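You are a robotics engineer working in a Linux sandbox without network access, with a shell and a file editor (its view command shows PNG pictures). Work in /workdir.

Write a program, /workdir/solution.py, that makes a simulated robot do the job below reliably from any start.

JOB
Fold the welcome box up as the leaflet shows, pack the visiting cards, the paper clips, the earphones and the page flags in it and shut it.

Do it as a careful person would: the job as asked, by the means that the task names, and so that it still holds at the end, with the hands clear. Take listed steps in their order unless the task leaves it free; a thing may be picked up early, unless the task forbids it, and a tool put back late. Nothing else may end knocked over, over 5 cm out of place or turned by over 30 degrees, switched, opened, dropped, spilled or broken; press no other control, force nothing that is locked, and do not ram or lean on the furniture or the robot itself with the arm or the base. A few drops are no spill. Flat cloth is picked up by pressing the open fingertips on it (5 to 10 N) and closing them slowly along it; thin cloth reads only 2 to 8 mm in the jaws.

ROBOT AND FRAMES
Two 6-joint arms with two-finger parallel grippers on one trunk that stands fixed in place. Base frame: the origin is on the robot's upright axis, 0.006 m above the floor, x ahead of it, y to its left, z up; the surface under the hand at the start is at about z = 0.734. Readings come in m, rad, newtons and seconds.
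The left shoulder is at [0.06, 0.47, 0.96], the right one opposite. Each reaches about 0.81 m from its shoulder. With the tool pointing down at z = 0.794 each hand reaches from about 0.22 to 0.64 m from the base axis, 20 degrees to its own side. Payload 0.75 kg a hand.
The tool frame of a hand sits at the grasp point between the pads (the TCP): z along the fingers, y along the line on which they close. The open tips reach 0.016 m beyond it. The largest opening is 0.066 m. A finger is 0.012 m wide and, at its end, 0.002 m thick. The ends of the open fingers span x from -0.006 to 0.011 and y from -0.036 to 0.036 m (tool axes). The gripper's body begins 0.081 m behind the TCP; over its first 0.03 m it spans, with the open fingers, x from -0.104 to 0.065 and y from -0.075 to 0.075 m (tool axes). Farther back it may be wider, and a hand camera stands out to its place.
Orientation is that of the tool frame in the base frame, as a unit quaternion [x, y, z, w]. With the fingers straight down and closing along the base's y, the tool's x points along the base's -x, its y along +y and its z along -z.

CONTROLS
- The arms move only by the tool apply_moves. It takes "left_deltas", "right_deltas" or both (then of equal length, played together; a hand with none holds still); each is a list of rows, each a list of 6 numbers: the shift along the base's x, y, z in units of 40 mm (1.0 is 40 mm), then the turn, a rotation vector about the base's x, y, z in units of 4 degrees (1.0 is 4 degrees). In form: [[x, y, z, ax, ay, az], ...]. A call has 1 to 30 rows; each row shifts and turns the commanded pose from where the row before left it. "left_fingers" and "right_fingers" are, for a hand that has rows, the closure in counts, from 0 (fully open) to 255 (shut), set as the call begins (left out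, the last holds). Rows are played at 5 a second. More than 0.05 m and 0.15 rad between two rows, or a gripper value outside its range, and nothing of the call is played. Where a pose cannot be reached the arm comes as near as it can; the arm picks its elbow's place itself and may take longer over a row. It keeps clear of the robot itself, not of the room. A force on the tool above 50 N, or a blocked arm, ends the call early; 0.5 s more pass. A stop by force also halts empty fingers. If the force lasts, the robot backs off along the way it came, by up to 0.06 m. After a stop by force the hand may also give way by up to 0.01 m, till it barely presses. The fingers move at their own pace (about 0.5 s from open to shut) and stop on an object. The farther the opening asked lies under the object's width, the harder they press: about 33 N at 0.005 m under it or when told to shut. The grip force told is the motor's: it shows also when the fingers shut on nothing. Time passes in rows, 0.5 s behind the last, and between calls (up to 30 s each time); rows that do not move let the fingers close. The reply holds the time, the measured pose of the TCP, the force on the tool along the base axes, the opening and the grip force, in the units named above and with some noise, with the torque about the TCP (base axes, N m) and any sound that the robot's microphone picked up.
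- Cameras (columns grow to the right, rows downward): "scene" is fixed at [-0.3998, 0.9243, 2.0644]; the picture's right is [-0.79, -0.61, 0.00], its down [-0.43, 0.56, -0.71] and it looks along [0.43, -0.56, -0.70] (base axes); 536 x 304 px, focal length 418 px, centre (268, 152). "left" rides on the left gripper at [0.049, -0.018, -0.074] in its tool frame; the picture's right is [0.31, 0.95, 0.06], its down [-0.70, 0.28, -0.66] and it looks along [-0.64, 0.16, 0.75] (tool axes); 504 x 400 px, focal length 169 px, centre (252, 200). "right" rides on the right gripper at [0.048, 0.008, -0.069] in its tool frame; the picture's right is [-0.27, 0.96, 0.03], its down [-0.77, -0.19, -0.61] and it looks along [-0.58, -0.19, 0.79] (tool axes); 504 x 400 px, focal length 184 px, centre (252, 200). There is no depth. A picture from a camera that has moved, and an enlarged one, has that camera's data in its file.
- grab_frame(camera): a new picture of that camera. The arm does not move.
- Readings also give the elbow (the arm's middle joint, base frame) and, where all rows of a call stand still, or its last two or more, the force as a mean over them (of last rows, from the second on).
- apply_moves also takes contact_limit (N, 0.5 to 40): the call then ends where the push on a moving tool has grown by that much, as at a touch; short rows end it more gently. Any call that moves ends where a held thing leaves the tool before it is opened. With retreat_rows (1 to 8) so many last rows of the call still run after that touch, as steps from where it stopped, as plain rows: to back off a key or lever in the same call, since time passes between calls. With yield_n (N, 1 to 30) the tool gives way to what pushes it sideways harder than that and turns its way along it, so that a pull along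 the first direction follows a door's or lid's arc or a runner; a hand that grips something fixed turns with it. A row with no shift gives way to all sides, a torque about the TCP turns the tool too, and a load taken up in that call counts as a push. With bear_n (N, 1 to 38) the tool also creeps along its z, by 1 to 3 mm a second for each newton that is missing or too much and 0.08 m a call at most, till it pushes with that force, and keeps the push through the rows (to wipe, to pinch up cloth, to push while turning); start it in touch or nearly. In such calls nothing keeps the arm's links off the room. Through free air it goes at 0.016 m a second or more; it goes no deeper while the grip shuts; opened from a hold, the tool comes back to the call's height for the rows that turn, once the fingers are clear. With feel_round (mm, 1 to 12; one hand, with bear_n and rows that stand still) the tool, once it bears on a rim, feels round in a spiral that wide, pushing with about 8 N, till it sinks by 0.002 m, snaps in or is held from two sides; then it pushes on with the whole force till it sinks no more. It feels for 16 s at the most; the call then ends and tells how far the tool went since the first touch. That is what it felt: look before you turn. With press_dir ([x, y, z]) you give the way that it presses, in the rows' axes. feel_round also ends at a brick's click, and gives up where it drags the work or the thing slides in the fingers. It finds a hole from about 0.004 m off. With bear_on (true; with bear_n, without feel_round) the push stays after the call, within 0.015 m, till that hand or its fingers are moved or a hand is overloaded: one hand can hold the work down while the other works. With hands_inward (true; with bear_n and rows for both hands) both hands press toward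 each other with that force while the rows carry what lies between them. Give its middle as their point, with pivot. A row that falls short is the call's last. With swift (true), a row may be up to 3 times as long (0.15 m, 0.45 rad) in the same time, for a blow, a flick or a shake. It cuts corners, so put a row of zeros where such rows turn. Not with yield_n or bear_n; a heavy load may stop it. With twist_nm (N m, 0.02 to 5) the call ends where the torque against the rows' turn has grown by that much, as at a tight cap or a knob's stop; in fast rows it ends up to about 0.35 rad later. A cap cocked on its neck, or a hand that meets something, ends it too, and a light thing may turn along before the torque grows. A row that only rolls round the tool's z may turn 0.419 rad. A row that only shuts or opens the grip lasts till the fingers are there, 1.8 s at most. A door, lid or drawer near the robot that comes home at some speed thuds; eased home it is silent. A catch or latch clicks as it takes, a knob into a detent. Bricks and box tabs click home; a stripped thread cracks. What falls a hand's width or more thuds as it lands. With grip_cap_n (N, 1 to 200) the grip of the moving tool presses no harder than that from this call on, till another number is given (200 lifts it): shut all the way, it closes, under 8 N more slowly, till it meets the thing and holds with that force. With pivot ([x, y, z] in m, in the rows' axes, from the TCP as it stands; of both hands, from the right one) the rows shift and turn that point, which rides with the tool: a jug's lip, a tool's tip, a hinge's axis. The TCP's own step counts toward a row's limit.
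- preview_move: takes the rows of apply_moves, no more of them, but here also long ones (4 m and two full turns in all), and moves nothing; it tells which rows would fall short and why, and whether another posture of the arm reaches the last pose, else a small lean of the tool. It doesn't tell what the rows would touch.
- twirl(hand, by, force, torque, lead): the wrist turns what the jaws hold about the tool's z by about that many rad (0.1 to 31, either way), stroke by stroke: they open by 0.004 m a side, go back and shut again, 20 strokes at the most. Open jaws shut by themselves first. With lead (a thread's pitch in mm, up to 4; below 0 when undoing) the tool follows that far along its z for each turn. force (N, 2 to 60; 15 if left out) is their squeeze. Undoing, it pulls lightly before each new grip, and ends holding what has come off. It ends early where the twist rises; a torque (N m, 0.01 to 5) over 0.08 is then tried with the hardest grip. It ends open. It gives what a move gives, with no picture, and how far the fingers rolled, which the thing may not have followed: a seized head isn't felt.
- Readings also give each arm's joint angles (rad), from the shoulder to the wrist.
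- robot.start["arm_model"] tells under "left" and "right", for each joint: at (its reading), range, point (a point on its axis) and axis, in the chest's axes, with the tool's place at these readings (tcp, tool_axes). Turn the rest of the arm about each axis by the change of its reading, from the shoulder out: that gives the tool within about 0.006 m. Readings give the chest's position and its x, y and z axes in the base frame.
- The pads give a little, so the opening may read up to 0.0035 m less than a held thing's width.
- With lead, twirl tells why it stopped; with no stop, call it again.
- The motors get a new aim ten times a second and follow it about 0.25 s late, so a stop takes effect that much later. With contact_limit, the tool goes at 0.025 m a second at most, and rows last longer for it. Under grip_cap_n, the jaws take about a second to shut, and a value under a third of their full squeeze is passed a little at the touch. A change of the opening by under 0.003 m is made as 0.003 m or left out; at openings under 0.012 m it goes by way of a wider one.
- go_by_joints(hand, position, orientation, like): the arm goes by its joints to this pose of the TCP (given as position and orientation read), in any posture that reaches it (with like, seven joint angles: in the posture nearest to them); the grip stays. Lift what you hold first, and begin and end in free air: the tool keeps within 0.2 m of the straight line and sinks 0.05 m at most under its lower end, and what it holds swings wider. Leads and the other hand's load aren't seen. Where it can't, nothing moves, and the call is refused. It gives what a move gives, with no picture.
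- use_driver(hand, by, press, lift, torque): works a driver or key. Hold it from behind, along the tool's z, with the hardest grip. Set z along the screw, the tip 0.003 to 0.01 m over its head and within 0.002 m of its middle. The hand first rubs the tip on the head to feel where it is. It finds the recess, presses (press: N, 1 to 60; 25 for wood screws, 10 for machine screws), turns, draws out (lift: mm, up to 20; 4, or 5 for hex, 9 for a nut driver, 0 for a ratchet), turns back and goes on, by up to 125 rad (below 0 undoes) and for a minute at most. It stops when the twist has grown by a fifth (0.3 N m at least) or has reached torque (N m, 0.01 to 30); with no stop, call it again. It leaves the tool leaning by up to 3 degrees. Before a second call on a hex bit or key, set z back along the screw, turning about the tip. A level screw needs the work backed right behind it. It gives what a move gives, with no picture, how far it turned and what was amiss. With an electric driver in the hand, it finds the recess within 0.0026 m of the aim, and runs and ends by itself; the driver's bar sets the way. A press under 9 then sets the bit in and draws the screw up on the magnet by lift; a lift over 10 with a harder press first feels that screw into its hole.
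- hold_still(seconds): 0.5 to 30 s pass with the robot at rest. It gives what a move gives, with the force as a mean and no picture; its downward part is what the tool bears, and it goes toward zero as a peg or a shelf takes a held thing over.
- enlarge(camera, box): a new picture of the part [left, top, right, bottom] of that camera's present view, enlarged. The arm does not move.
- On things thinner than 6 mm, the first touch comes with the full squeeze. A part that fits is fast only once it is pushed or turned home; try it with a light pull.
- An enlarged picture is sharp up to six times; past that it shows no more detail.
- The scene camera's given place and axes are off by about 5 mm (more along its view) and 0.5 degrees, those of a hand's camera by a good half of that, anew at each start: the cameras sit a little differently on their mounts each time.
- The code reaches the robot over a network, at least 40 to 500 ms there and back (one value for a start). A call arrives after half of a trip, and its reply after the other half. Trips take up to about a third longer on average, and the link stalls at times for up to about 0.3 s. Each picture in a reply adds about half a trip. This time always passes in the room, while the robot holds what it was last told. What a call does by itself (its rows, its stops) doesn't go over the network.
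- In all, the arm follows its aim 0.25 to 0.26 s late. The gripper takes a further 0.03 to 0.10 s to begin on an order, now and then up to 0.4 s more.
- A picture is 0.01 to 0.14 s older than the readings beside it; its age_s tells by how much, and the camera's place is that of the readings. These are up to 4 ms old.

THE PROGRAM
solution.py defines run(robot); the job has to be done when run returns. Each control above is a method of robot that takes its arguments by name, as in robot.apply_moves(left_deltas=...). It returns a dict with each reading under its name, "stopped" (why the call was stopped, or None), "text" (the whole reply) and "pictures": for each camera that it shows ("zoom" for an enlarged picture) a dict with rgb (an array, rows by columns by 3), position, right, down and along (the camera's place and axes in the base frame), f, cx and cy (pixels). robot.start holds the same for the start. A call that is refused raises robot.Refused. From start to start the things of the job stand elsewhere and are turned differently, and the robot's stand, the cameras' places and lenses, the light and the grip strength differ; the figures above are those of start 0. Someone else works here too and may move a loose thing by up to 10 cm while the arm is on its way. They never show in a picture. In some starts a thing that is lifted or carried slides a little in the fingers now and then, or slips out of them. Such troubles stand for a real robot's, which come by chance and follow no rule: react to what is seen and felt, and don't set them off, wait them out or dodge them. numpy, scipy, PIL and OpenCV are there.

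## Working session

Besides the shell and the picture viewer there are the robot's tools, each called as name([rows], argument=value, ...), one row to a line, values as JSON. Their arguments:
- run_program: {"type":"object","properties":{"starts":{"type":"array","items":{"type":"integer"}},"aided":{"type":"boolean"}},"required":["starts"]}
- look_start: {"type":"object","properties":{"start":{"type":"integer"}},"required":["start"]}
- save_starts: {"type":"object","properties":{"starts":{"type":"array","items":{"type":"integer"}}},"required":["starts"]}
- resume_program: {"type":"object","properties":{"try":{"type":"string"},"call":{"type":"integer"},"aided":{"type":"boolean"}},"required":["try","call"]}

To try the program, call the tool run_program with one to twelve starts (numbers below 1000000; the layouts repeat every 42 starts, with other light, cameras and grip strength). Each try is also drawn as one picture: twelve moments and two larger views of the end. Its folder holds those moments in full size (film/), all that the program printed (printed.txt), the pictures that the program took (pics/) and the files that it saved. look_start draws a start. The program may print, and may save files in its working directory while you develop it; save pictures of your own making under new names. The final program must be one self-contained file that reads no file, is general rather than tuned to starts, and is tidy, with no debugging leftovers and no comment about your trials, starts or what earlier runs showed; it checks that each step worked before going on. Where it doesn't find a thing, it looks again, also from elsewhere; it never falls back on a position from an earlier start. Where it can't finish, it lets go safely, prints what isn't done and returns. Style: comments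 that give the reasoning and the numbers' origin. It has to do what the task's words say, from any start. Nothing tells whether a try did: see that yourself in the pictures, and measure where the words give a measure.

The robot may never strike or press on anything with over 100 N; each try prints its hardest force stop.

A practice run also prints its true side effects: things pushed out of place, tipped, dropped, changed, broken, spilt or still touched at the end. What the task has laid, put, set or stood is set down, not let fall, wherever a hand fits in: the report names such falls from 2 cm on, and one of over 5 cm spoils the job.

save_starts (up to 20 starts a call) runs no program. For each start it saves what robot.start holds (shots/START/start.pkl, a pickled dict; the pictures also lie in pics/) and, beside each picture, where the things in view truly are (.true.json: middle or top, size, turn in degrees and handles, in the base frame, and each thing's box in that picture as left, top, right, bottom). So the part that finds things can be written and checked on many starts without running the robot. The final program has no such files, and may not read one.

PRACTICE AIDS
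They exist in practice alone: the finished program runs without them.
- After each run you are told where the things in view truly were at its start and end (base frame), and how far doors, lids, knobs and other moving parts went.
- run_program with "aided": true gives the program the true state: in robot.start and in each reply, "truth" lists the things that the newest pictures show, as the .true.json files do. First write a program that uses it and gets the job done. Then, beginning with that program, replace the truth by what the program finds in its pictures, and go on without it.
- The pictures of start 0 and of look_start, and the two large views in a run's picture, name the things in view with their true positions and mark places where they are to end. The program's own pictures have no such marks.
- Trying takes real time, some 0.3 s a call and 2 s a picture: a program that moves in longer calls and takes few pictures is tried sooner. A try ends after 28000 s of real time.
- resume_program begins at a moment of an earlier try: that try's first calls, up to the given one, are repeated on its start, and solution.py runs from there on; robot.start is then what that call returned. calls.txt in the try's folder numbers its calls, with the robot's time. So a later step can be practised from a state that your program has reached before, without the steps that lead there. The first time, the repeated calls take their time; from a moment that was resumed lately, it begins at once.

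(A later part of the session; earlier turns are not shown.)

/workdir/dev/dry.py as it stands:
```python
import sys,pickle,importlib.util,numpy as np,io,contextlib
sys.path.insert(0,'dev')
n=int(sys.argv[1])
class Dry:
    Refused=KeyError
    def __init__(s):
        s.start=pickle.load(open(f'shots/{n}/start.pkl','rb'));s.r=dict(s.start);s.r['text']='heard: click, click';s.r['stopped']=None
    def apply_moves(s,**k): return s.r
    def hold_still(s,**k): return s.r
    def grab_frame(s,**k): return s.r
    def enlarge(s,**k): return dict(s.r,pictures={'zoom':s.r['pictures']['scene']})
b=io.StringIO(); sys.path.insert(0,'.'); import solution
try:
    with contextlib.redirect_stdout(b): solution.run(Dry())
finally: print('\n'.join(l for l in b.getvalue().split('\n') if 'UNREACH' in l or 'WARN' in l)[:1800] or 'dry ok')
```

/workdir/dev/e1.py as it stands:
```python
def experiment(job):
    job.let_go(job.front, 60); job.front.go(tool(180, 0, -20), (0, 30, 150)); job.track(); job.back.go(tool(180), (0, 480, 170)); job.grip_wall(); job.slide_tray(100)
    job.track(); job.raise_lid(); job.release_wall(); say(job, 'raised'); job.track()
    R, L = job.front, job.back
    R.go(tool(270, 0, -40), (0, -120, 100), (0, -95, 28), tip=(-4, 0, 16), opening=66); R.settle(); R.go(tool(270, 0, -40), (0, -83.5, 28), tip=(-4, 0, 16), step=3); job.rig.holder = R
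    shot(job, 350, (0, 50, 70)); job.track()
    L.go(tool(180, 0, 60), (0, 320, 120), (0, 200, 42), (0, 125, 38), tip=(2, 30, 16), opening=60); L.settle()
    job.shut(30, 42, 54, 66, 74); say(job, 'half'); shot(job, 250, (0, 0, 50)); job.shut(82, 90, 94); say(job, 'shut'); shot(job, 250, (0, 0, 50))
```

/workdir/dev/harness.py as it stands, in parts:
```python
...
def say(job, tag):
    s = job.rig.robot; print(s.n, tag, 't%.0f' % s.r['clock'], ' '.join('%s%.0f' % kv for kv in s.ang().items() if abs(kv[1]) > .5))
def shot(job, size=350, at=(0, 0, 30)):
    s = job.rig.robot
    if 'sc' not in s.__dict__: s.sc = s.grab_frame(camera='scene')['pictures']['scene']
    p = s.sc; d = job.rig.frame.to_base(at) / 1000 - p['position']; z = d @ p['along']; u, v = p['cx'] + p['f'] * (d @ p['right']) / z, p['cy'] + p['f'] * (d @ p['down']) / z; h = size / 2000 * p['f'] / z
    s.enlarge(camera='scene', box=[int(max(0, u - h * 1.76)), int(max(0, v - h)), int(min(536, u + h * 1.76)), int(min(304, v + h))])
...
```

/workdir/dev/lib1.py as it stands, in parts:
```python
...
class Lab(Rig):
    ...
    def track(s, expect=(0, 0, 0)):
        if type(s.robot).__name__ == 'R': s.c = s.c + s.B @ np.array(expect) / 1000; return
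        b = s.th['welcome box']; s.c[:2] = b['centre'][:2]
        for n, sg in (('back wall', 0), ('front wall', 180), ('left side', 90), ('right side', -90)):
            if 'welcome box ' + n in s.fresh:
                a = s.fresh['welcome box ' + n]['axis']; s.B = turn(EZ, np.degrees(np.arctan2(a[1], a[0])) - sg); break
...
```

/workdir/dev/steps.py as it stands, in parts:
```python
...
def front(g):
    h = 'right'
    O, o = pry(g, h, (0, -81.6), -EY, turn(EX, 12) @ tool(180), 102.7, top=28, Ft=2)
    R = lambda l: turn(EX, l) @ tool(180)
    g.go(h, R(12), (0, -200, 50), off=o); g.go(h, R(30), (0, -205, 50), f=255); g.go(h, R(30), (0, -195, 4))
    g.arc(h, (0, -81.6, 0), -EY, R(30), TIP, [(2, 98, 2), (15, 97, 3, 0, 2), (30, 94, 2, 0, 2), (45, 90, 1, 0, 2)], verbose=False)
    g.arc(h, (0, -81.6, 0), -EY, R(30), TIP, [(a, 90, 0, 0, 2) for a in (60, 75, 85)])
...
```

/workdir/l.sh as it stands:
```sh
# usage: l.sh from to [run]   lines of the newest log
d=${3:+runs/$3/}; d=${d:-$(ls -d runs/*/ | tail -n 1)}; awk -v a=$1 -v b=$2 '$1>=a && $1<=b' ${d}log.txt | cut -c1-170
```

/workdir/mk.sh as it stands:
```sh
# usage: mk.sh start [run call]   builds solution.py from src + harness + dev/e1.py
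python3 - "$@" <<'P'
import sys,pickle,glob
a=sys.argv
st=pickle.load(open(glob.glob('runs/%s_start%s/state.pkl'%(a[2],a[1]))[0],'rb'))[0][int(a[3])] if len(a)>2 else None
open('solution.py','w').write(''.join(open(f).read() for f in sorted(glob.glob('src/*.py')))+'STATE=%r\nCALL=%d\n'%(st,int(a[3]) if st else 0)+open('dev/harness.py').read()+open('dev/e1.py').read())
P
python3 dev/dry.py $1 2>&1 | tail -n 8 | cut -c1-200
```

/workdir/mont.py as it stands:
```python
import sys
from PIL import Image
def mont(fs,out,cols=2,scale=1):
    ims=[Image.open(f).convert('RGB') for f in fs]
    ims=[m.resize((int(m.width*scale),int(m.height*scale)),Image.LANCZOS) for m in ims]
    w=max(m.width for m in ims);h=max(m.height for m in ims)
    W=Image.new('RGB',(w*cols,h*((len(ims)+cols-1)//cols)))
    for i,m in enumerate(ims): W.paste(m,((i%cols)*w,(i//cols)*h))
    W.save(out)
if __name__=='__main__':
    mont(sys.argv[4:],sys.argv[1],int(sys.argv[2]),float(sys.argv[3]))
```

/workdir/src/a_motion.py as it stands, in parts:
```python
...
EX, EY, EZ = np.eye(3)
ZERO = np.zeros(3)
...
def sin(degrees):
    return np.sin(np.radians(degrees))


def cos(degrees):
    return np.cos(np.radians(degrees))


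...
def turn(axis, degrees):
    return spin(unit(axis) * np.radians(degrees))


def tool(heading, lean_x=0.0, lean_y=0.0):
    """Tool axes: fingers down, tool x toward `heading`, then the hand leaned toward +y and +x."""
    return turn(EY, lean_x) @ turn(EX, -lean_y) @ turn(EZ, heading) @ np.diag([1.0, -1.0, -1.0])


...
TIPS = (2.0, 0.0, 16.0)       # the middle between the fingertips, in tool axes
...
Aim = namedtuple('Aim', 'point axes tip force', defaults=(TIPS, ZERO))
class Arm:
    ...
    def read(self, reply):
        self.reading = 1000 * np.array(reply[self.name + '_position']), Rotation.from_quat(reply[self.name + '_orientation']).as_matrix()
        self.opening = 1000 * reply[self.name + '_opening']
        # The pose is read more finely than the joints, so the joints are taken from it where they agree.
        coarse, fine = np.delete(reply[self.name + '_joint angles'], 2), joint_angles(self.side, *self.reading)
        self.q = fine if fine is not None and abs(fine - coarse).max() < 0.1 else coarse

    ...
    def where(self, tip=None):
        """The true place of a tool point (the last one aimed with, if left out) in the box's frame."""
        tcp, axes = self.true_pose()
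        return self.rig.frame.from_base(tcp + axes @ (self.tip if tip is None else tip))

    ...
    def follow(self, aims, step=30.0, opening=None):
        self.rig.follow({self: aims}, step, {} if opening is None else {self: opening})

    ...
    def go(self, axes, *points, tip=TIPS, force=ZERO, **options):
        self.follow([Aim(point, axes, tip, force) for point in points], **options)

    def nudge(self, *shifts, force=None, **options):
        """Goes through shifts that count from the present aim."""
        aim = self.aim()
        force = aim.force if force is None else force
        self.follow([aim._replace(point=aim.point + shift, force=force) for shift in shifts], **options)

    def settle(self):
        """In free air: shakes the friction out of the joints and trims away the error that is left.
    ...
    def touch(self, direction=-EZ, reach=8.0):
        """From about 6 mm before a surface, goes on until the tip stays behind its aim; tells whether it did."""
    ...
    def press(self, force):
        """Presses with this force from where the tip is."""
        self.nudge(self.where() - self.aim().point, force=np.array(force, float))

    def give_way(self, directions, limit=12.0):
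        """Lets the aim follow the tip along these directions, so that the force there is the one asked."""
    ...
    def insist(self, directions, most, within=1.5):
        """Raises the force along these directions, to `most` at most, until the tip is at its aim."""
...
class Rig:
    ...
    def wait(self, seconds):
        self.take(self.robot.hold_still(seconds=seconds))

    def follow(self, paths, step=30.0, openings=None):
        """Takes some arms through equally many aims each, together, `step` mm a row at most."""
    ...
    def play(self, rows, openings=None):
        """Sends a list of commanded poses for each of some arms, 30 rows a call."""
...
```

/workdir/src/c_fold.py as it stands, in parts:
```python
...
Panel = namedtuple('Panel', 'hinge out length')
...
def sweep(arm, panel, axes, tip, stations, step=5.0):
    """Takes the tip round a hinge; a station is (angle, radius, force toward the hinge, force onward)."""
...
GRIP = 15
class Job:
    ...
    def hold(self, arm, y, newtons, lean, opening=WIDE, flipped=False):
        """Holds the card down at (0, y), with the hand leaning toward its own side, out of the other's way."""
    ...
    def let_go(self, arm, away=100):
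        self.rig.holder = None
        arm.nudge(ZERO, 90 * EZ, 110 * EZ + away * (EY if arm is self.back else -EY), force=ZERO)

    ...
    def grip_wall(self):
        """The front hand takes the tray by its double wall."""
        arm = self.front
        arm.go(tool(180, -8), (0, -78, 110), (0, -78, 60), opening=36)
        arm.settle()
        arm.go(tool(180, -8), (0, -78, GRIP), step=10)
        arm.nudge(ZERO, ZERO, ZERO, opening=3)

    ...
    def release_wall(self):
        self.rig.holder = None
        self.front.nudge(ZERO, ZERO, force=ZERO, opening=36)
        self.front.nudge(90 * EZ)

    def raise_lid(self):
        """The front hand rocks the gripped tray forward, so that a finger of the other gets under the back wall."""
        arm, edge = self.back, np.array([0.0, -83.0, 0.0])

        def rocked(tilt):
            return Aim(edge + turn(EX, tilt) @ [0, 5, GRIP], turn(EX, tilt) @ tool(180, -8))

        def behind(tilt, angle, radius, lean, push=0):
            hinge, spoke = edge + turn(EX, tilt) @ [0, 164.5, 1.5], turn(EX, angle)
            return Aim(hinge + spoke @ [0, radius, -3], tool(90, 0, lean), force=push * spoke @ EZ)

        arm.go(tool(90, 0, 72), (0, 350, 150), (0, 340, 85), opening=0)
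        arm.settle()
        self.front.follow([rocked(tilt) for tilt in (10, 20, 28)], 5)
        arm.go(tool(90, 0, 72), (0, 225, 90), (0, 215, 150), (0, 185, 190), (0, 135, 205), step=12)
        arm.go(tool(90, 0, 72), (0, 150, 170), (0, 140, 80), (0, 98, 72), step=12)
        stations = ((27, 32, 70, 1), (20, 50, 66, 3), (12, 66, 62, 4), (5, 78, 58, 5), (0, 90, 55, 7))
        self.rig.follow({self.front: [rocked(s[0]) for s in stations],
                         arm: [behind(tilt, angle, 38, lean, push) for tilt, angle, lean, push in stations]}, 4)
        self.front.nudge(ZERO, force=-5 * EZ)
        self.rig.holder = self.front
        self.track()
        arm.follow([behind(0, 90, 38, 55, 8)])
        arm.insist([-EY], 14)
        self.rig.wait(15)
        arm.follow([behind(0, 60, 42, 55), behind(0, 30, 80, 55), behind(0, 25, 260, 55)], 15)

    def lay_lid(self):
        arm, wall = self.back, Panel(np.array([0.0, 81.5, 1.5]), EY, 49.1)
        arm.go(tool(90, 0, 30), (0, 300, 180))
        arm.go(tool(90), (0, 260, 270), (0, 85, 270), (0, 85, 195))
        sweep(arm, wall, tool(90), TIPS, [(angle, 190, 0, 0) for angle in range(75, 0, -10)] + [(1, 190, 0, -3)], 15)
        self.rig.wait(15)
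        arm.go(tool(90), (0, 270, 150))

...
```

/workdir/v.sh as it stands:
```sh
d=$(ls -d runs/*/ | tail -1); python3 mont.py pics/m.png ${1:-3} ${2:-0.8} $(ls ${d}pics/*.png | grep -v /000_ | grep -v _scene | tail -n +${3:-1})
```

View /workdir/runs/037_start16/film.png

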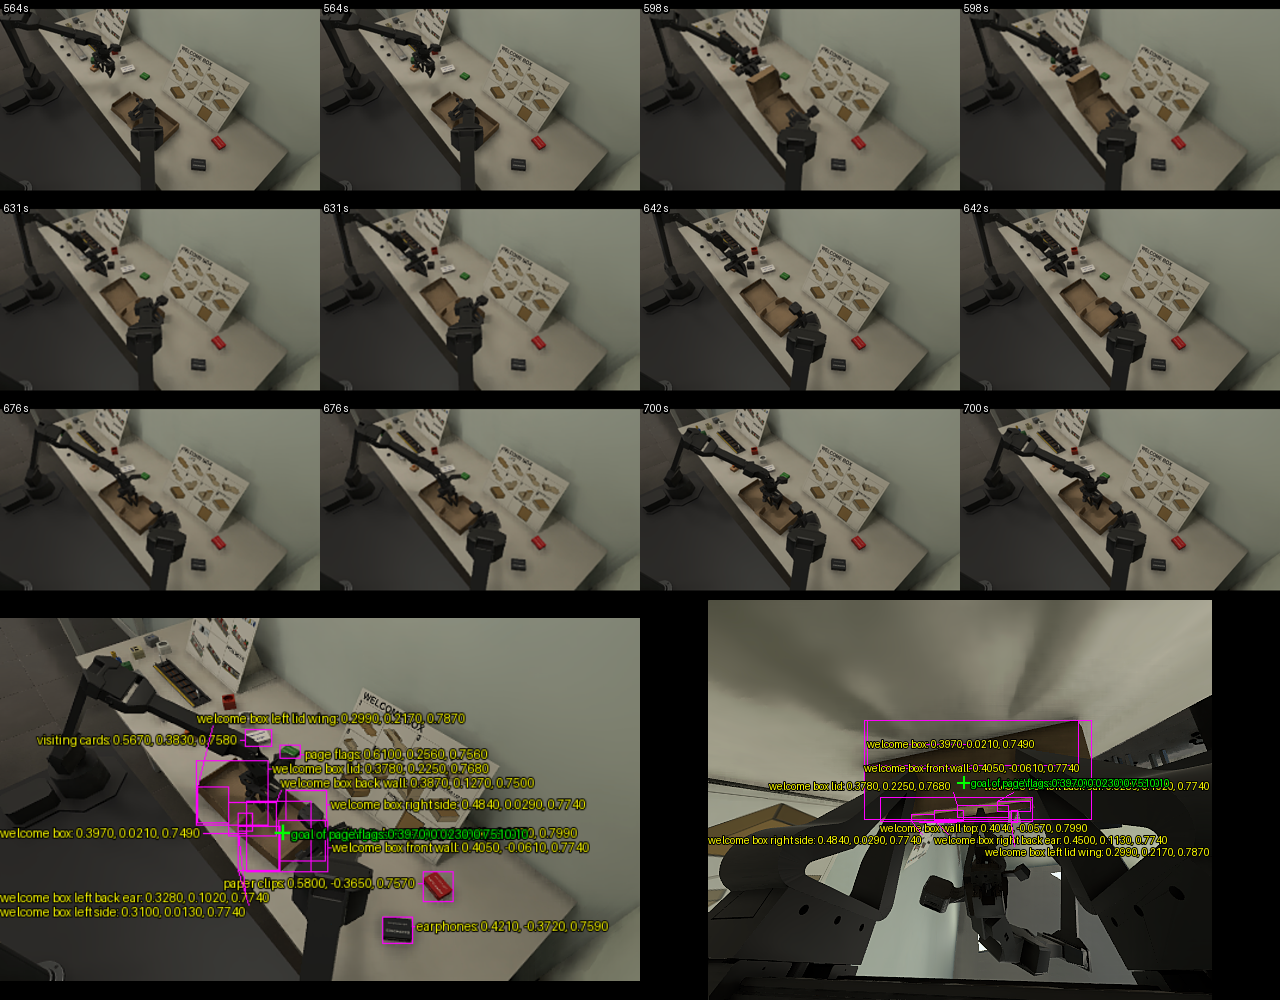

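```bash
cd /workdir
python3 - <<'P'
s=open('src/c_fold.py').read()
a=s.index("    def raise_lid(self):"); b=s.index("    def lay_lid(self):")
s=s[:a]+'''    def lift_lid(self, length):
        """The front hand rocks the gripped tray forward, so that the other gets its fingers under the lid."""
        arm, axes, edge = self.back, tool(180, 0, 70), np.array([0.0, -83.0, 0.0])

        def rocked(tilt):
            return Aim(edge + turn(EX, tilt) @ [0, 5, GRIP], turn(EX, tilt) @ tool(180, -8))

        arm.go(axes, (0, 350, 150), (0, 345, 95), opening=0)
        self.front.follow([rocked(tilt) for tilt in (10, 20, 28)], 5)
        lid = Panel(edge + turn(EX, 27) @ [0, 213.6, 1.5], EY, length)
        sweep(arm, lid, axes, TIPS, [(angle, length - 25, 0, 0) for angle in (0, 20, 40, 60)], 12)
        self.rig.follow({self.front: [rocked(14), rocked(0)], arm: [Aim((0, 172, 165), axes), Aim((0, 165, 115), axes)]}, 6)
        self.release_wall()

    def raise_back_wall(self):
        arm, axes, wall, tip = self.back, tool(180, 0, 41), Panel(np.array([0.0, 81.5, 0.0]), EY, 49.1), (2, 1, 16)
        self.track()
        self.hold(self.front, -18, 28, 26, flipped=True)
        arm.follow([Aim((0, 142, 60), tool(180, 0, 62), tip), Aim((0, 134, 28), tool(180, 0, 44), tip), Aim((0, 136, 6), axes, tip)], 8)
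        arm.settle()
        arm.touch()
        arm.press(-4 * EZ)
        arm.nudge(-2 * wall.out, force=-3 * EZ - 10 * wall.out)
        arm.give_way([wall.out])
        arm.nudge(ZERO, force=-1.5 * EZ - 10 * wall.out)
        arm.give_way([wall.out])
        felt = wall._replace(hinge=arm.where() - wall.length * wall.out)
        ahead = sweep(arm, felt, axes, tip, [(angle, wall.length, 10, 5) for angle in (10, 25, 40, 55)], 4)
        arm.insist([ahead], 12, within=2.5)
        say(self, 'pried'); shot(self, 250, (0, 90, 50))
        flank = (2, -6, 6)
        sweep(arm, felt, axes, tip, [(45, 56, 0, 0), (8, 58, 0, 0)])
        sweep(arm, wall, axes, flank, [(22, 50, 5, 0)], 4)
        for angle in (35, 50, 65, 80, 91):
            ahead = sweep(arm, wall, tool(180, 0, 41 + angle / 8), flank, [(angle, 50, 7 * cos(angle) + 1, 6)], 4)
        arm.insist([ahead], 14)
        say(self, 'up'); shot(self, 250, (0, 90, 50))
        self.rig.wait(15)
        sweep(arm, wall, tool(180, 0, 55), flank, [(70, 55, 0, 0), (40, 80, 0, 0), (25, 260, 0, 0)], 15)

'''+s[b:]
open('src/c_fold.py','w').write(s)
open('dev/e1.py','w').write('''def experiment(job):
    job.track(); job.lift_lid(154); job.raise_back_wall(); say(job, 'raised'); shot(job, 350, (0, 50, 70))
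''')
P
sh mk.sh 16 037 278
```

```text
dry ok
```

resume_program(try="037_start16", call=278, aided=true)

```text
start 16: the program crashed; ended at 635 s after 27 calls; force stops 1, the hardest at 50 N; side effects: welcome is still touched; welcome lid is still touched; picture: runs/038_start16/film.png
truly, at the start (base frame, m): welcome box middle [0.366, -0.017, 0.749], turned -2.0 degrees; visiting cards middle [0.567, 0.383, 0.758], turned -18.0 degrees; welcome box inside top [0.366, -0.015, 0.751], turned -2.0 degrees; paper clips middle [0.58, -0.365, 0.757], turned 79.0 degrees; earphones middle [0.421, -0.372, 0.759], turned 132.0 degrees; page flags middle [0.61, 0.256, 0.756], turned 101.0 degrees; welcome box back wall middle [0.371, 0.089, 0.749], turned to -0.0 degrees (shut 90.0, open 0.0); welcome box left back ear middle [0.26, 0.093, 0.749], turned to 0.0 degrees (shut 90.0, open 0.0); welcome box lid middle [0.375, 0.19, 0.749], turned to 0.0 degrees (shut 90.0, open 0.0); welcome box left lid wing middle [0.274, 0.197, 0.749], turned to 0.0 degrees (shut 90.0, open 0.0); welcome box left side middle [0.255, -0.013, 0.749], turned to 0.0 degrees (shut 90.0, open 0.0); welcome box right back ear middle [0.482, 0.084, 0.749], turned to 0.0 degrees (shut 90.0, open 0.0); welcome box right lid wing middle [0.476, 0.189, 0.749], turned to 0.0 degrees (shut 90.0, open 0.0); welcome box lid flap middle [0.379, 0.286, 0.749], turned to 0.0 degrees (shut 90.0, open 0.0); welcome box inner wall middle [0.36, -0.179, 0.749], turned to 0.0 degrees (shut 90.0, open 0.0); welcome box wall top middle [0.361, -0.151, 0.749], turned to -0.0 degrees (shut 90.0, open 0.0)
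truly, at the end (base frame, m): welcome box middle [0.393, -0.036, 0.749], turned 5.0 degrees; visiting cards middle [0.567, 0.383, 0.758], turned -18.0 degrees; welcome box inside top [0.393, -0.035, 0.751], turned 5.0 degrees; paper clips middle [0.58, -0.365, 0.757], turned 79.0 degrees; earphones middle [0.421, -0.372, 0.759], turned 132.0 degrees; page flags middle [0.61, 0.256, 0.756], turned 101.0 degrees; welcome box back wall middle [0.383, 0.069, 0.754], turned to 12.3 degrees (shut 90.0, open 0.0); welcome box lid middle [0.38, 0.094, 0.836], turned to 77.0 degrees (shut 90.0, open 0.0); welcome box inner wall middle [0.4, -0.111, 0.775], turned to 97.6 degrees (shut 90.0, open 0.0); welcome box front wall middle [0.401, -0.118, 0.774], turned to 89.5 degrees (shut 90.0, open 0.0); welcome box wall top middle [0.4, -0.115, 0.799], turned to 81.4 degrees (shut 90.0, open 0.0); welcome box left back ear middle [0.324, 0.044, 0.774], turned to 72.2 degrees (shut 90.0, open 0.0); welcome box right back ear middle [0.445, 0.056, 0.774], turned to 72.2 degrees (shut 90.0, open 0.0); welcome box left side middle [0.306, -0.045, 0.774], turned to 88.6 degrees (shut 90.0, open 0.0); welcome box right side middle [0.48, -0.028, 0.774], turned to 88.6 degrees (shut 90.0, open 0.0); welcome box left lid wing middle [0.303, 0.067, 0.84], turned to 96.7 degrees (shut 90.0, open 0.0)
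truly, parts that move: welcome box back wall turns from 90 (shut) to 0 (open) degrees: -0 at the start, -0 to 15.2 on the way, 12.3 at the end; welcome box left back ear turns from 90 (shut) to 0 (open) degrees: 0 at the start, 0 to 73.9 on the way, 72.2 at the end; welcome box lid turns from 90 (shut) to 0 (open) degrees: 0 at the start, 0 to 82.1 on the way, 77 at the end; welcome box left lid wing turns from 90 (shut) to 0 (open) degrees: 0 at the start, 0 to 96.9 on the way, 96.7 at the end; welcome box left side turns from 90 (shut) to 0 (open) degrees: 0 at the start, 0 to 88.9 on the way, 88.6 at the end; welcome box right back ear turns from 90 (shut) to 0 (open) degrees: 0 at the start, 0 to 73.7 on the way, 72.2 at the end; welcome box right lid wing turns from 90 (shut) to 0 (open) degrees: 0 at the start, 0 to 95.9 on the way, 95.8 at the end; welcome box lid flap turns from 90 (shut) to 0 (open) degrees: 0 at the start, 0 to 99.7 on the way, 99.6 at the end
302 pried t632 LS88 RS88 LB74 RB74 FW89 WT83 BW15 LID74 LW97 RW96 FL100
Traceback (most recent call last):
  File "solution.py", line 644, in run
    try: experiment(job)
         ~~~~~~~~~~^^^^^
  File "solution.py", line 649, in experiment
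    job.track(); job.lift_lid(154); job.raise_back_wall(); say(job, 'raised'); shot(job, 350, (0, 50, 70))
                                    ~~~~~~~~~~~~~~~~~~~^^
  File "solution.py", line 486, in raise_back_wall
    sweep(arm, felt, axes, tip, [(45, 56, 0, 0), (8, 58, 0, 0)])
    ~~~~~^^^^^^^^^^^^^^^^^^^^^^^^^^^^^^^^^^^^^^^^^^^^^^^^^^^^^^^
  File "solution.py", line 363, in sweep
    arm.follow(aims, step)
    ~~~~~~~~~~^^^^^^^^^^^^
  File "solution.py", line 185, in follow
    self.rig.follow({self: aims}, step, {} if opening is None else {self: opening})
    ~~~~~~~~~~~~~~~^^^^^^^^^^^^^^^^^^^^^^^^^^^^^^^^^^^^^^^^^^^^^^^^^^^^^^^^^^^^^^^^
  File "solution.py", line 614, in _follow
    _follow0(self, paths, step, openings)
    ~~~~~~~~^^^^^^^^^^^^^^^^^^^^^^^^^^^^^
  File "solution.py", line 309, in follow
    self.play(rows, openings)
    ~~~~~~~~~^^^^^^^^^^^^^^^^
  File "solution.py", line 618, in g
    f(self, *a, **k); s = self.robot
    ~^^^^^^^^^^^^^^^
  File "solution.py", line 338, in play
    raise Trouble(stop)
<run_path>.Trouble: stopped in row 9 (right hand): the force on the tool passed its limit at 50 N (the readings are from after the stop); the commanded pose is now the measured one
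```

```bash
cd /workdir && sh l.sh 279 340 | grep -v settle; sh v.sh 3 0.8
```

```text
279 experiment.lift_lid L -1,344,97.1 e-1,-1,2 F3,0,-2 w0.0 LS89 RS89 LB72 RB71 FW90 WT85 LID7 LW97 RW96 FL100 box0,0,0 
280 experiment.lift_lid R 0,-85,15.0 e0,0,-1 F-5,-5,4 LID10 box-1,-8,1 tilt27 
281 experiment.lift_lid L 0,170,210.7 e0,-1,1 F1,-1,4 BW4 LID30 box-1,-8,0 tilt27 
282 experiment.lift_lid L 1,166,115.5 e1,1,1 F4,-2,-4 R 1,-78,16.3 e1,0,1 F5,7,-2 BW8 LID65 box1,1,0 
283 lift_lid.release_wall R 1,-77,16.0 e1,1,1 F3,4,-1 w35.6 FW89 WT84 LID60 box1,-12,0 
284 lift_lid.release_wall R 0,-76,105.2 e0,2,0 F0,-1,4 BW6 LID50 box-3,-35,0 tilt1 
285 raise_back_wall.hold R 0,-19,9.9 e0,-1,1 F-2,-1,-3 w65.6 LID49 box0,-3,0 tilt1 
287 hold.touch R -1,-18,0.2 e-1,0,0 F6,4,-3 LID50 box1,-3,0 
288 hold.touch R 0,-18,-0.2 e0,0,2 F4,3,-4  box1,-3,1 
289 hold.touch R 1,-17,-0.5 e1,1,4 F6,6,-6 LID51 box2,-2,1 
290 hold.press R 1,-18,-0.6 e-1,-1,-0 f0,0,-28 F-4,-4,-15 LID50 box2,-3,1 
291 experiment.raise_back_wall L 0,137,6.5 e0,1,1 F4,-4,-3 BW8 LID79 box0,0,0 
293 raise_back_wall.touch L 0,137,-1.2 e0,1,2 F4,-6,-7 LID78 
294 raise_back_wall.touch L 0,137,-1.2 e0,1,4 F5,-9,-11  
295 raise_back_wall.press L 0,137,-1.2 e0,0,0 f0,0,-4 F-5,5,2  
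296 experiment.raise_back_wall L -6,129,-0.2 e-6,-5,1 f0,-10,-3 F2,-11,-5 BW9 LID81 
297 raise_back_wall.give_way L -7,130,-1.1 e-6,0,0 f0,-10,-3 F9,-19,-10 BW8 LID82 
298 experiment.raise_back_wall L -7,130,-1.1 e-6,0,0 f0,-10,-2 F8,-19,-8  
299 experiment.raise_back_wall L -7,128,15.0 e-1,20,-24 f0,-10,-5 F1,-20,12 RS88 RB72 BW13 LID76 box-1,-1,0 tilt3 
300 raise_back_wall.insist L -7,128,15.5 e0,19,-24 f0,-12,-4 F-2,-22,12 LS88 LB73 BW14 box0,-1,0 tilt3 
301 raise_back_wall.insist L -7,127,16.9 e-1,19,-22 f0,-15,-2 F0,-24,13 RB73 WT83 LID75 box0,-1,0 tilt4 
302 raise_back_wall.insist L -7,127,17.6 e-1,18,-22 f0,-16,-1 F-1,-26,11 LB74 RB74 BW15 LID74 
303 raise_back_wall.shot grab_frame scene
304 raise_back_wall.shot enlarge scene
305 experiment.raise_back_wall L -8,131,24.8 e-1,-7,18 F1,-1,0 LS89 RS89 LB72 RB72 FW90 WT81 BW12 LID77 box-1,-3,1  STOP stopped in row 9 (right hand): the force on the t
```

```bash
cd /workdir
cat dev/steps.py
```

```text
def hold(g, h, x, y, N=20, ln=35, f=0, flip=1):
    R = lean(90 * SIDE[h] * flip, 0, ln * SIDE[h]); o = low(R)
    g.go(h, R, (x, y, 100), (x, y, 12), off=o, f=f)
    g.go(h, R, (x, y, 1), off=o, step=.003); g.go(h, R, (x, y, 1), off=o, F=(0, 0, -N)); g.comply(h, o, [EZ]); g.say('hold', h, o); g.track(); g.holder = h
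def unhold(g, h, back=120):
    p, R, F = g.aim[h]; g.holder = None
    g.move(**{h: [(p, R, np.zeros(3), np.zeros(3)), (p + g.B @ [0, .0 * SIDE[h], .09], R, np.zeros(3), np.zeros(3)), (p + g.B @ [0, back / 1000 * SIDE[h], .11], R, np.zeros(3), np.zeros(3))]})
def pry(g, h, hinge, out, R, L, top=32, Ft=4, f=0):
    out = np.array(out, float); o = low(R, (33 if f == 0 else -2) * np.sign(R[:, 1] @ out)); O = np.array([*hinge, 0.]); al = np.cross(out, EZ)
    A = lambda *p, **k: g.arc(h, O, out, R, o, p, verbose=False, **k)
    g.go(h, R, O + out * (L + 5) + EZ * 90, O + out * (L + 5) + EZ * 8, off=o, f=f); g.settle(h)
    A((-1, L + 5, 0, 4), step=.003); O[2] = g.at(h, o)[2]
    A((0, L + 2, 2, 4), (0, L, 5, 4), (0, L, 8, 4), step=.001); g.comply(h, o, [out]); O += out * (out @ (g.at(h, o) - O) - L)
    A((10, L, 8, 0, Ft), (top, L, 8, 0, Ft + 1), step=.004); g.servo(h, o, [turn(al, top) @ EZ], tol=2, Fmax=12)
    A((top - 5, L + 8), (3, L + 8)); g.servo(h, o, [EZ], tol=1.5, Fmax=4)
    return O, o
def fold(g, h, hinge, out, R, L, over, r=39, wait=0, tag='', f=0):
    O, o = pry(g, h, hinge, out, R, L, f=f); al = np.cross(out, EZ)
    A = lambda *p, **k: g.arc(h, O, out, R, o, p, verbose=False, **k)
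    A((4, L - 5, 3), (15, L - 5, 5, 0, 3), (30, L - 7, 4, 0, 4), (45, L - 10, 1, 0, 4), step=.004)
    A(*[(a, r, 0, 0, 3) for a in range(60, over - 5, 15)]); g.track(); A((over, r, 0, 0, 4)); g.servo(h, o, [turn(al, over) @ EZ], tol=1.5, Fmax=10); g.say('over', h, o)
    if wait: g.wait(wait)
    A((over - 20, r + 4), (110, r + 10), (80, L + 8), step=.01)
    g.go(h, R, O + out * 15 + EZ * 90, off=o); g.say(tag, h, o); g.track()
def side(g, sx):
    fold(g, 'left', (86.5 * sx, 55), EX * sx, turn(EY, 10 * sx) @ turn(EX, -23 - 13 * sx) @ tool(90), 49, 134, wait=15, tag='side')
def ear(g, h, sx, over=118):
    sy = SIDE[h]
    R = lambda a: turn(EY, 10 * sx * np.clip(1.5 - a / 90, 0, 1)) @ turn(EX, -sy * (28 if sx > 0 else 8 + a / 10)) @ tool(90 * sy + sx * sy * np.clip(15 + a / 2, 0, 45))
    k = np.sign(R(0)[0, 1]) * sx; o = (3, 15 * k, 16)
    P = lambda a, r=50, z=13, o=o: g.W((sx * (90 - r * np.sin(np.radians(a))), sy * (78 + r * np.cos(np.radians(a))), z), R(a), o)
    g.go(h, R(-30), (126 * sx, 122 * sy, 90), (124 * sx, 122 * sy, 35), (116 * sx, 122 * sy, 14), off=(3, 33 * k, 16), f=0)
    g.move(**{h: [P(-5, 44, 13, (3, 33 * k, 16))]}, step=.008); g.say('ear', h, o)
    g.move(**{h: [P(a, 44 + a / 22, 13 + a / 12) for a in [*range(20, over, 14), over]]}, step=.008, fingers={h: 140}); g.say('ear', h, o); g.wait(4)
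    g.move(**{h: [P(over - 30, 48, 28), P(75, 46, 35), P(70, 44, 90)]}, step=.015); g.say('ear', h, o); g.track()
def front(g):
    h = 'right'
    O, o = pry(g, h, (0, -81.6), -EY, turn(EX, 12) @ tool(180), 102.7, top=28, Ft=2)
    R = lambda l: turn(EX, l) @ tool(180)
    g.go(h, R(12), (0, -200, 50), off=o); g.go(h, R(30), (0, -205, 50), f=255); g.go(h, R(30), (0, -195, 4))
    g.arc(h, (0, -81.6, 0), -EY, R(30), TIP, [(2, 98, 2), (15, 97, 3, 0, 2), (30, 94, 2, 0, 2), (45, 90, 1, 0, 2)], verbose=False)
    g.arc(h, (0, -81.6, 0), -EY, R(30), TIP, [(a, 90, 0, 0, 2) for a in (60, 75, 85)])
def pin_ears(g, ln=60, s=45):
    h = 'left'; R = lean(90, 0, ln); o = (8 + .32 * s, 0, 16 - s)
    g.go(h, R, (0, 84, 110), (0, 84, 66), off=o, f=0); g.settle(h)
    g.go(h, R, (0, 84, 48), off=o, F=(0, -2, -8), step=.003); g.comply(h, o, [EZ]); g.say('pin', h, o)
    for i, w in enumerate(range(60, 20, -6)):
        z = g.at(h, o)[2]
        g.go(h, R, (0, 81 - 3 * i, z - 2), off=o, f=int(255 * (1 - w / 66)), F=(0, -2, -8), step=.003); g.say('pin %.0f' % (g.r['left_opening'] * 1000), h, o)
        if g.fresh.get('welcome box left side', {'now': 0})['now'] > 90: break
    g.holder = h; g.track()
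def roll(g, fw=80, r=36):
    h = 'right'; R = lambda l: turn(EX, l) @ tool(180); D = lambda a: np.array([-np.cos(np.radians(a)), np.sin(np.radians(a))]); f0 = 3
    for f, wt, iw, l in ((fw, 35, 10, 30), (fw, 55, 15, 28), (fw, 75, 15, 24), (fw, 90, 20, 20), (fw, 92, 38, 14), (fw, 92, 53, 8), (fw, 92, 66, 5), (88, 92, 78, 4), (90, 90, 90, 4)):
        top = [-81.6, 1.5] + 49.3 * D(f); y, z = top + 6.5 * D(f + wt) + r * D(f + wt + iw) + 2 * D(f + wt + iw - 90)
        w = (y - top[0] + 2.5) / np.cos(np.radians(l)); o = (3, w / 2, 16); t = np.r_[0, D(f + wt + iw + 90)]
        g.go(h, R(l), (0, y, z), off=o, f=int(255 * (1 - w / 66)), step=.004, F=t * f0 * [1, t[1] > 0, 1]); g.servo(h, o, [EX, EY, EZ], tol=2.5, Fmax=10)
        g.say('roll%d %d,%d %.0f/%.0f' % (wt + iw, y, z, w, g.r[h + '_opening'] * 1000), h, o)
        if g.at(h, o)[2] > z + 15: break
    else: g.go(h, R(l), *[(0, y, z)] * 3, off=o, f=255, step=.004); g.say('shut %.1f' % (g.r[h + '_opening'] * 1000), h, o)
    g.go(h, R(l), (0, y, z + 1), (0, y, z + 2), (0, y, z + 3), (0, y, 100), off=o, f=60, step=.01); g.say('open', h)
def drag(g, h, R, d, N=8):
    o = low(R); goal = g.c + g.B @ np.array(d) / 1000
    for i in range(3):
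        e = (goal - g.c) @ g.B * 1000; p = g.at(h, o) * [1, 1, 0] + [0, 0, 2]
        if np.linalg.norm(e) < 8: break
        g.go(h, R, p, p + e, off=o, F=unit(e) * .45 * N - N * EZ, step=.008); g.track(e); g.say('drag', h, o)
    g.go(h, R, g.at(h, o) * [1, 1, 0] + [0, 0, 2], off=o, F=-20 * EZ); g.track()
```

```bash
cd /workdir && cat > dev/e1.py <<'E'
def experiment(job):
    job.track(); L, R = job.back, job.front
    job.release_wall(); job.hold(R, -18, 28, 26, flipped=True)
    for sx in (1, -1):
        ax = tool(90, 0, 28 if sx > 0 else 20)
        P = lambda a, r=46, z=28: (sx * (88 - r * sin(a)), 78 + r * cos(a), z)
        L.go(ax, P(35, 46, 130), P(35), opening=0); L.settle()
        for a in (90, 110, 125, 135):
            L.go(ax, P(a - 8), P(a), step=6)
        job.rig.wait(10); say(job, 'over')
        L.go(ax, P(110), P(80), P(55), P(55, 46, 130), step=12); say(job, 'ear')
    L.go(tool(180, 0, 30), (0, 330, 170))
    job.let_go(R, 60); job.front.go(tool(180, 0, -20), (0, -78, 150)); job.track(); job.grip_wall()
    arm, axes, edge = L, tool(180, 0, 70), np.array([0.0, -83.0, 0.0])
    rocked = lambda tilt: Aim(edge + turn(EX, tilt) @ [0, 5, GRIP], turn(EX, tilt) @ tool(180, -8))
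    arm.go(axes, (0, 350, 150), (0, 345, 95), opening=0)
    R.follow([rocked(tilt) for tilt in (10, 20, 28)], 5)
    lid = Panel(edge + turn(EX, 27) @ [0, 213.6, 1.5], EY, 154)
    for angle in (0, 20, 40, 60, 75): sweep(arm, lid, axes, TIPS, [(angle, 120, 0, 0)], 12)
    shot(job, 350, (0, 50, 70))
E
sh mk.sh 16 037 278
```

```text
dry ok
```

resume_program(try="037_start16", call=278, aided=true)

```text
start 16: the program ran to its end; ended at 686 s after 41 calls; force stops 0; side effects: welcome front is still touched; welcome inner is still touched; welcome lid is still touched; picture: runs/039_start16/film.png
truly, at the start (base frame, m): welcome box middle [0.366, -0.017, 0.749], turned -2.0 degrees; visiting cards middle [0.567, 0.383, 0.758], turned -18.0 degrees; welcome box inside top [0.366, -0.015, 0.751], turned -2.0 degrees; paper clips middle [0.58, -0.365, 0.757], turned 79.0 degrees; earphones middle [0.421, -0.372, 0.759], turned 132.0 degrees; page flags middle [0.61, 0.256, 0.756], turned 101.0 degrees; welcome box back wall middle [0.371, 0.089, 0.749], turned to -0.0 degrees (shut 90.0, open 0.0); welcome box left back ear middle [0.26, 0.093, 0.749], turned to 0.0 degrees (shut 90.0, open 0.0); welcome box lid middle [0.375, 0.19, 0.749], turned to 0.0 degrees (shut 90.0, open 0.0); welcome box left lid wing middle [0.274, 0.197, 0.749], turned to 0.0 degrees (shut 90.0, open 0.0); welcome box left side middle [0.255, -0.013, 0.749], turned to 0.0 degrees (shut 90.0, open 0.0); welcome box right back ear middle [0.482, 0.084, 0.749], turned to 0.0 degrees (shut 90.0, open 0.0); welcome box right lid wing middle [0.476, 0.189, 0.749], turned to 0.0 degrees (shut 90.0, open 0.0); welcome box lid flap middle [0.379, 0.286, 0.749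], turned to 0.0 degrees (shut 90.0, open 0.0); welcome box inner wall middle [0.36, -0.179, 0.749], turned to 0.0 degrees (shut 90.0, open 0.0); welcome box wall top middle [0.361, -0.151, 0.749], turned to -0.0 degrees (shut 90.0, open 0.0)
truly, at the end (base frame, m): welcome box middle [0.394, -0.004, 0.788], turned 4.0 degrees; visiting cards middle [0.567, 0.383, 0.758], turned -18.0 degrees; welcome box inside top [0.394, -0.004, 0.79], turned 4.0 degrees; paper clips middle [0.58, -0.365, 0.757], turned 79.0 degrees; earphones middle [0.421, -0.372, 0.759], turned 132.0 degrees; page flags middle [0.61, 0.256, 0.756], turned 101.0 degrees; welcome box inner wall middle [0.4, -0.083, 0.776], turned to 96.2 degrees (shut 90.0, open 0.0); welcome box front wall middle [0.4, -0.088, 0.772], turned to 89.5 degrees (shut 90.0, open 0.0); welcome box wall top middle [0.401, -0.096, 0.796], turned to 84.3 degrees (shut 90.0, open 0.0); welcome box lid flap middle [0.385, 0.129, 1.001], turned to 99.6 degrees (shut 90.0, open 0.0); welcome box lid middle [0.385, 0.129, 0.925], turned to 42.2 degrees (shut 90.0, open 0.0); welcome box left lid wing middle [0.306, 0.106, 0.934], turned to 96.9 degrees (shut 90.0, open 0.0); welcome box right lid wing middle [0.466, 0.118, 0.933], turned to 95.9 degrees (shut 90.0, open 0.0); welcome box left side middle [0.308, -0.022, 0.81], turned to 88.9 degrees (shut 90.0, open 0.0); welcome box right side middle [0.482, -0.009, 0.809], turned to 88.9 degrees (shut 90.0, open 0.0); welcome box back wall middle [0.387, 0.089, 0.838], turned to 5.3 degrees (shut 90.0, open 0.0)
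truly, parts that move: welcome box back wall turns from 90 (shut) to 0 (open) degrees: -0 at the start, -0 to 5.3 on the way, 5.3 at the end; welcome box left back ear turns from 90 (shut) to 0 (open) degrees: 0 at the start, 0 to 143.9 on the way, 85.6 at the end; welcome box lid turns from 90 (shut) to 0 (open) degrees: 0 at the start, 0 to 42.2 on the way, 42.2 at the end; welcome box left lid wing turns from 90 (shut) to 0 (open) degrees: 0 at the start, 0 to 96.9 on the way, 96.9 at the end; welcome box left side turns from 90 (shut) to 0 (open) degrees: 0 at the start, 0 to 88.9 on the way, 88.9 at the end; welcome box right back ear turns from 90 (shut) to 0 (open) degrees: 0 at the start, 0 to 145.4 on the way, 86.6 at the end; welcome box right lid wing turns from 90 (shut) to 0 (open) degrees: 0 at the start, 0 to 95.9 on the way, 95.9 at the end; welcome box lid flap turns from 90 (shut) to 0 (open) degrees: 0 at the start, 0 to 99.6 on the way, 99.6 at the end
294 over t623 LS89 RS89 LB72 RB145 FW89 WT84 IW95 LID8 RW96 FL100
295 ear t627 LS89 RS89 LB72 RB87 FW89 WT84 IW95 LID8 RW96 FL100
302 over t647 LS89 RS89 LB144 RB87 FW89 WT84 IW95 LID8 LW97 RW96 FL100
303 ear t651 LS89 RS89 LB86 RB87 FW89 WT84 IW95 LID8 LW97 RW96 FL100
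```

```bash
cd /workdir && sh l.sh 279 340 | grep -v -e settle -e hold.touch; sh v.sh 3 0.8
```

```text
279 experiment.release_wall R 0,-78,15.9 e0,0,1 F0,-1,-1 w35.6 LS89 RS89 LB72 RB71 FW89 WT84 IW95 FL100 box0,0,0 
280 experiment.release_wall R 1,-77,106.3 e1,1,1 F0,0,2  
281 experiment.hold R -1,-18,10.6 e-1,0,2 F-1,0,-3 w65.6 LID7 
286 hold.press R -1,-16,-0.2 e-1,-1,0 f0,0,-28 F-4,-2,-14 LID8 box-1,0,0 
287 run.experiment L 61,115,28.1 e0,-1,0 F-2,1,-2 w0.0 RW96 box0,0,1 
290 run.experiment L 42,79,28.2 e0,1,0 F5,-5,-2 RB98 
291 run.experiment L 45,63,28.3 e0,1,0 F6,-7,-1 RB117 
292 run.experiment L 51,53,28.7 e1,1,1 F6,-6,-2 RB134 
293 run.experiment L 56,46,28.7 e1,1,1 F6,-7,-2 RB145 
294 run.experiment  
295 run.experiment L 52,104,129.5 e2,0,-1 F1,-1,2 RB87 
296 run.experiment L -61,115,30.3 e0,-1,2 F-2,1,-1 w0.0 LW97 
298 run.experiment L -42,79,26.8 e0,1,-1 F3,-5,-1 LB96 
299 run.experiment L -44,64,27.6 e1,2,-0 F4,-7,-1 LB117 
300 run.experiment L -49,53,28.0 e1,1,-0 F4,-6,-2 LB134 
301 run.experiment L -55,47,27.9 e1,2,-0 F3,-7,-3 LB144 
302 run.experiment  
303 run.experiment L -49,105,129.5 e2,1,-0 F1,-1,4 LB86 
304 run.experiment L 1,330,170.2 e1,0,0 F-6,1,2  
305 experiment.let_go R 1,-74,110.4 e0,2,1 F-7,-7,2  
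306 run.experiment R 1,-76,151.7 e1,2,2 F-3,-3,2  
307 experiment.grip_wall R -1,-76,61.5 e-1,2,2 F-1,0,-3 w35.6  box0,0,0 
309 experiment.grip_wall R -1,-78,15.3 e-1,0,0 F-1,-1,-2  
310 experiment.grip_wall R -1,-78,14.8 e-1,0,-0 F-2,-2,-3 w8.4 FW90 IW96 box0,1,0 
311 run.experiment L -1,344,97.1 e-1,-1,2 F4,0,-2 w0.0  
312 run.experiment R 0,-87,15.0 e0,-1,-1 F-6,-5,5 LID10 box1,-10,-1 tilt27 
313 run.experiment L -1,226,99.0 e-1,-1,1 F4,-2,-3  box1,-9,-1 tilt27 
314 run.experiment L 0,219,140.0 e0,0,1 F0,-1,4  
315 run.experiment L 0,198,177.2 e0,0,2 F-1,-1,3 BW1 LID14 
316 run.experiment L 1,167,202.4 e1,0,0 F1,-1,5 BW4 LID29 
317 run.experiment L 1,137,215.9 e1,0,2 F3,-4,-1 BW5 LID42 
318 experiment.shot grab_frame scene
319 experiment.shot enlarge scene
```

```bash
cd /workdir
python3 - <<'P'
s=open('src/c_fold.py').read()
a=s.index("        lid = Panel(edge + turn(EX, 27)"); b=s.index("        self.release_wall()\n\n    def raise_back")
s=s[:a]+'''        arm.go(axes, (0, 130.6 + length - 30, 55), step=12)
        self.front.follow([rocked(tilt) for tilt in (20, 10, 0)], 5)
'''+s[b:]
s=s.replace("arm.follow([Aim((0, 142, 60)","arm.follow([Aim((0, 215, 100), tool(180, 0, 70), tip), Aim((0, 165, 115), tool(180, 0, 70), tip), Aim((0, 142, 60)")
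open('src/c_fold.py','w').write(s)
open('dev/e1.py','w').write('''def experiment(job):
    job.track(); job.lift_lid(154); job.raise_back_wall(); say(job, 'raised'); shot(job, 350, (0, 50, 70))
''')
P
sh mk.sh 16 039 310
```

```text
dry ok
```

resume_program(try="039_start16", call=310, aided=true)

```text
start 16: the program ran to its end; ended at 753 s after 41 calls; force stops 0; side effects: welcome is still touched; picture: runs/040_start16/film.png
truly, at the start (base frame, m): welcome box middle [0.366, -0.017, 0.749], turned -2.0 degrees; visiting cards middle [0.567, 0.383, 0.758], turned -18.0 degrees; welcome box inside top [0.366, -0.015, 0.751], turned -2.0 degrees; paper clips middle [0.58, -0.365, 0.757], turned 79.0 degrees; earphones middle [0.421, -0.372, 0.759], turned 132.0 degrees; page flags middle [0.61, 0.256, 0.756], turned 101.0 degrees; welcome box back wall middle [0.371, 0.089, 0.749], turned to -0.0 degrees (shut 90.0, open 0.0); welcome box left back ear middle [0.26, 0.093, 0.749], turned to 0.0 degrees (shut 90.0, open 0.0); welcome box lid middle [0.375, 0.19, 0.749], turned to 0.0 degrees (shut 90.0, open 0.0); welcome box left lid wing middle [0.274, 0.197, 0.749], turned to 0.0 degrees (shut 90.0, open 0.0); welcome box left side middle [0.255, -0.013, 0.749], turned to 0.0 degrees (shut 90.0, open 0.0); welcome box right back ear middle [0.482, 0.084, 0.749], turned to 0.0 degrees (shut 90.0, open 0.0); welcome box right lid wing middle [0.476, 0.189, 0.749], turned to 0.0 degrees (shut 90.0, open 0.0); welcome box lid flap middle [0.379, 0.286, 0.749], turned to 0.0 degrees (shut 90.0, open 0.0); welcome box inner wall middle [0.36, -0.179, 0.749], turned to 0.0 degrees (shut 90.0, open 0.0); welcome box wall top middle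 [0.361, -0.151, 0.749], turned to -0.0 degrees (shut 90.0, open 0.0)
truly, at the end (base frame, m): welcome box middle [0.393, 0.006, 0.749], turned 4.0 degrees; visiting cards middle [0.567, 0.383, 0.758], turned -18.0 degrees; welcome box inside top [0.393, 0.008, 0.751], turned 4.0 degrees; paper clips middle [0.58, -0.365, 0.757], turned 79.0 degrees; earphones middle [0.421, -0.372, 0.759], turned 132.0 degrees; page flags middle [0.61, 0.256, 0.756], turned 101.0 degrees; welcome box inner wall middle [0.398, -0.068, 0.775], turned to 95.0 degrees (shut 90.0, open 0.0); welcome box front wall middle [0.399, -0.075, 0.774], turned to 89.4 degrees (shut 90.0, open 0.0); welcome box wall top middle [0.399, -0.072, 0.799], turned to 84.1 degrees (shut 90.0, open 0.0); welcome box left side middle [0.306, -0.001, 0.774], turned to 88.9 degrees (shut 90.0, open 0.0); welcome box right side middle [0.479, 0.013, 0.774], turned to 88.9 degrees (shut 90.0, open 0.0); welcome box left back ear middle [0.327, 0.082, 0.774], turned to 85.9 degrees (shut 90.0, open 0.0); welcome box right back ear middle [0.446, 0.09, 0.774], turned to 86.7 degrees (shut 90.0, open 0.0); welcome box back wall middle [0.385, 0.104, 0.768], turned to 48.2 degrees (shut 90.0, open 0.0); welcome box lid middle [0.383, 0.133, 0.861], turned to 31.8 degrees (shut 90.0, open 0.0); welcome box left lid wing middle [0.305, 0.109, 0.868], turned to 96.8 degrees (shut 90.0, open 0.0)
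truly, parts that move: welcome box back wall turns from 90 (shut) to 0 (open) degrees: -0 at the start, -1.7 to 91.3 on the way, 48.2 at the end; welcome box left back ear turns from 90 (shut) to 0 (open) degrees: 0 at the start, 0 to 143.9 on the way, 85.9 at the end; welcome box lid turns from 90 (shut) to 0 (open) degrees: 0 at the start, 0 to 84.8 on the way, 31.8 at the end; welcome box left lid wing turns from 90 (shut) to 0 (open) degrees: 0 at the start, 0 to 96.9 on the way, 96.8 at the end; welcome box left side turns from 90 (shut) to 0 (open) degrees: 0 at the start, 0 to 88.9 on the way, 88.9 at the end; welcome box right back ear turns from 90 (shut) to 0 (open) degrees: 0 at the start, 0 to 145.4 on the way, 86.7 at the end; welcome box right lid wing turns from 90 (shut) to 0 (open) degrees: 0 at the start, 0 to 95.9 on the way, 95.9 at the end; welcome box lid flap turns from 90 (shut) to 0 (open) degrees: 0 at the start, 0 to 99.6 on the way, 99.4 at the end
335 pried t718 LS89 RS89 LB87 RB87 FW89 WT84 IW95 BW62 LID34 LW97 RW96 FL99
347 up t732 LS89 RS89 LB100 RB100 FW89 WT84 IW95 BW91 LID33 LW97 RW96 FL99
350 raised t753 LS89 RS89 LB86 RB87 FW89 WT84 IW95 BW48 LID32 LW97 RW96 FL99
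```

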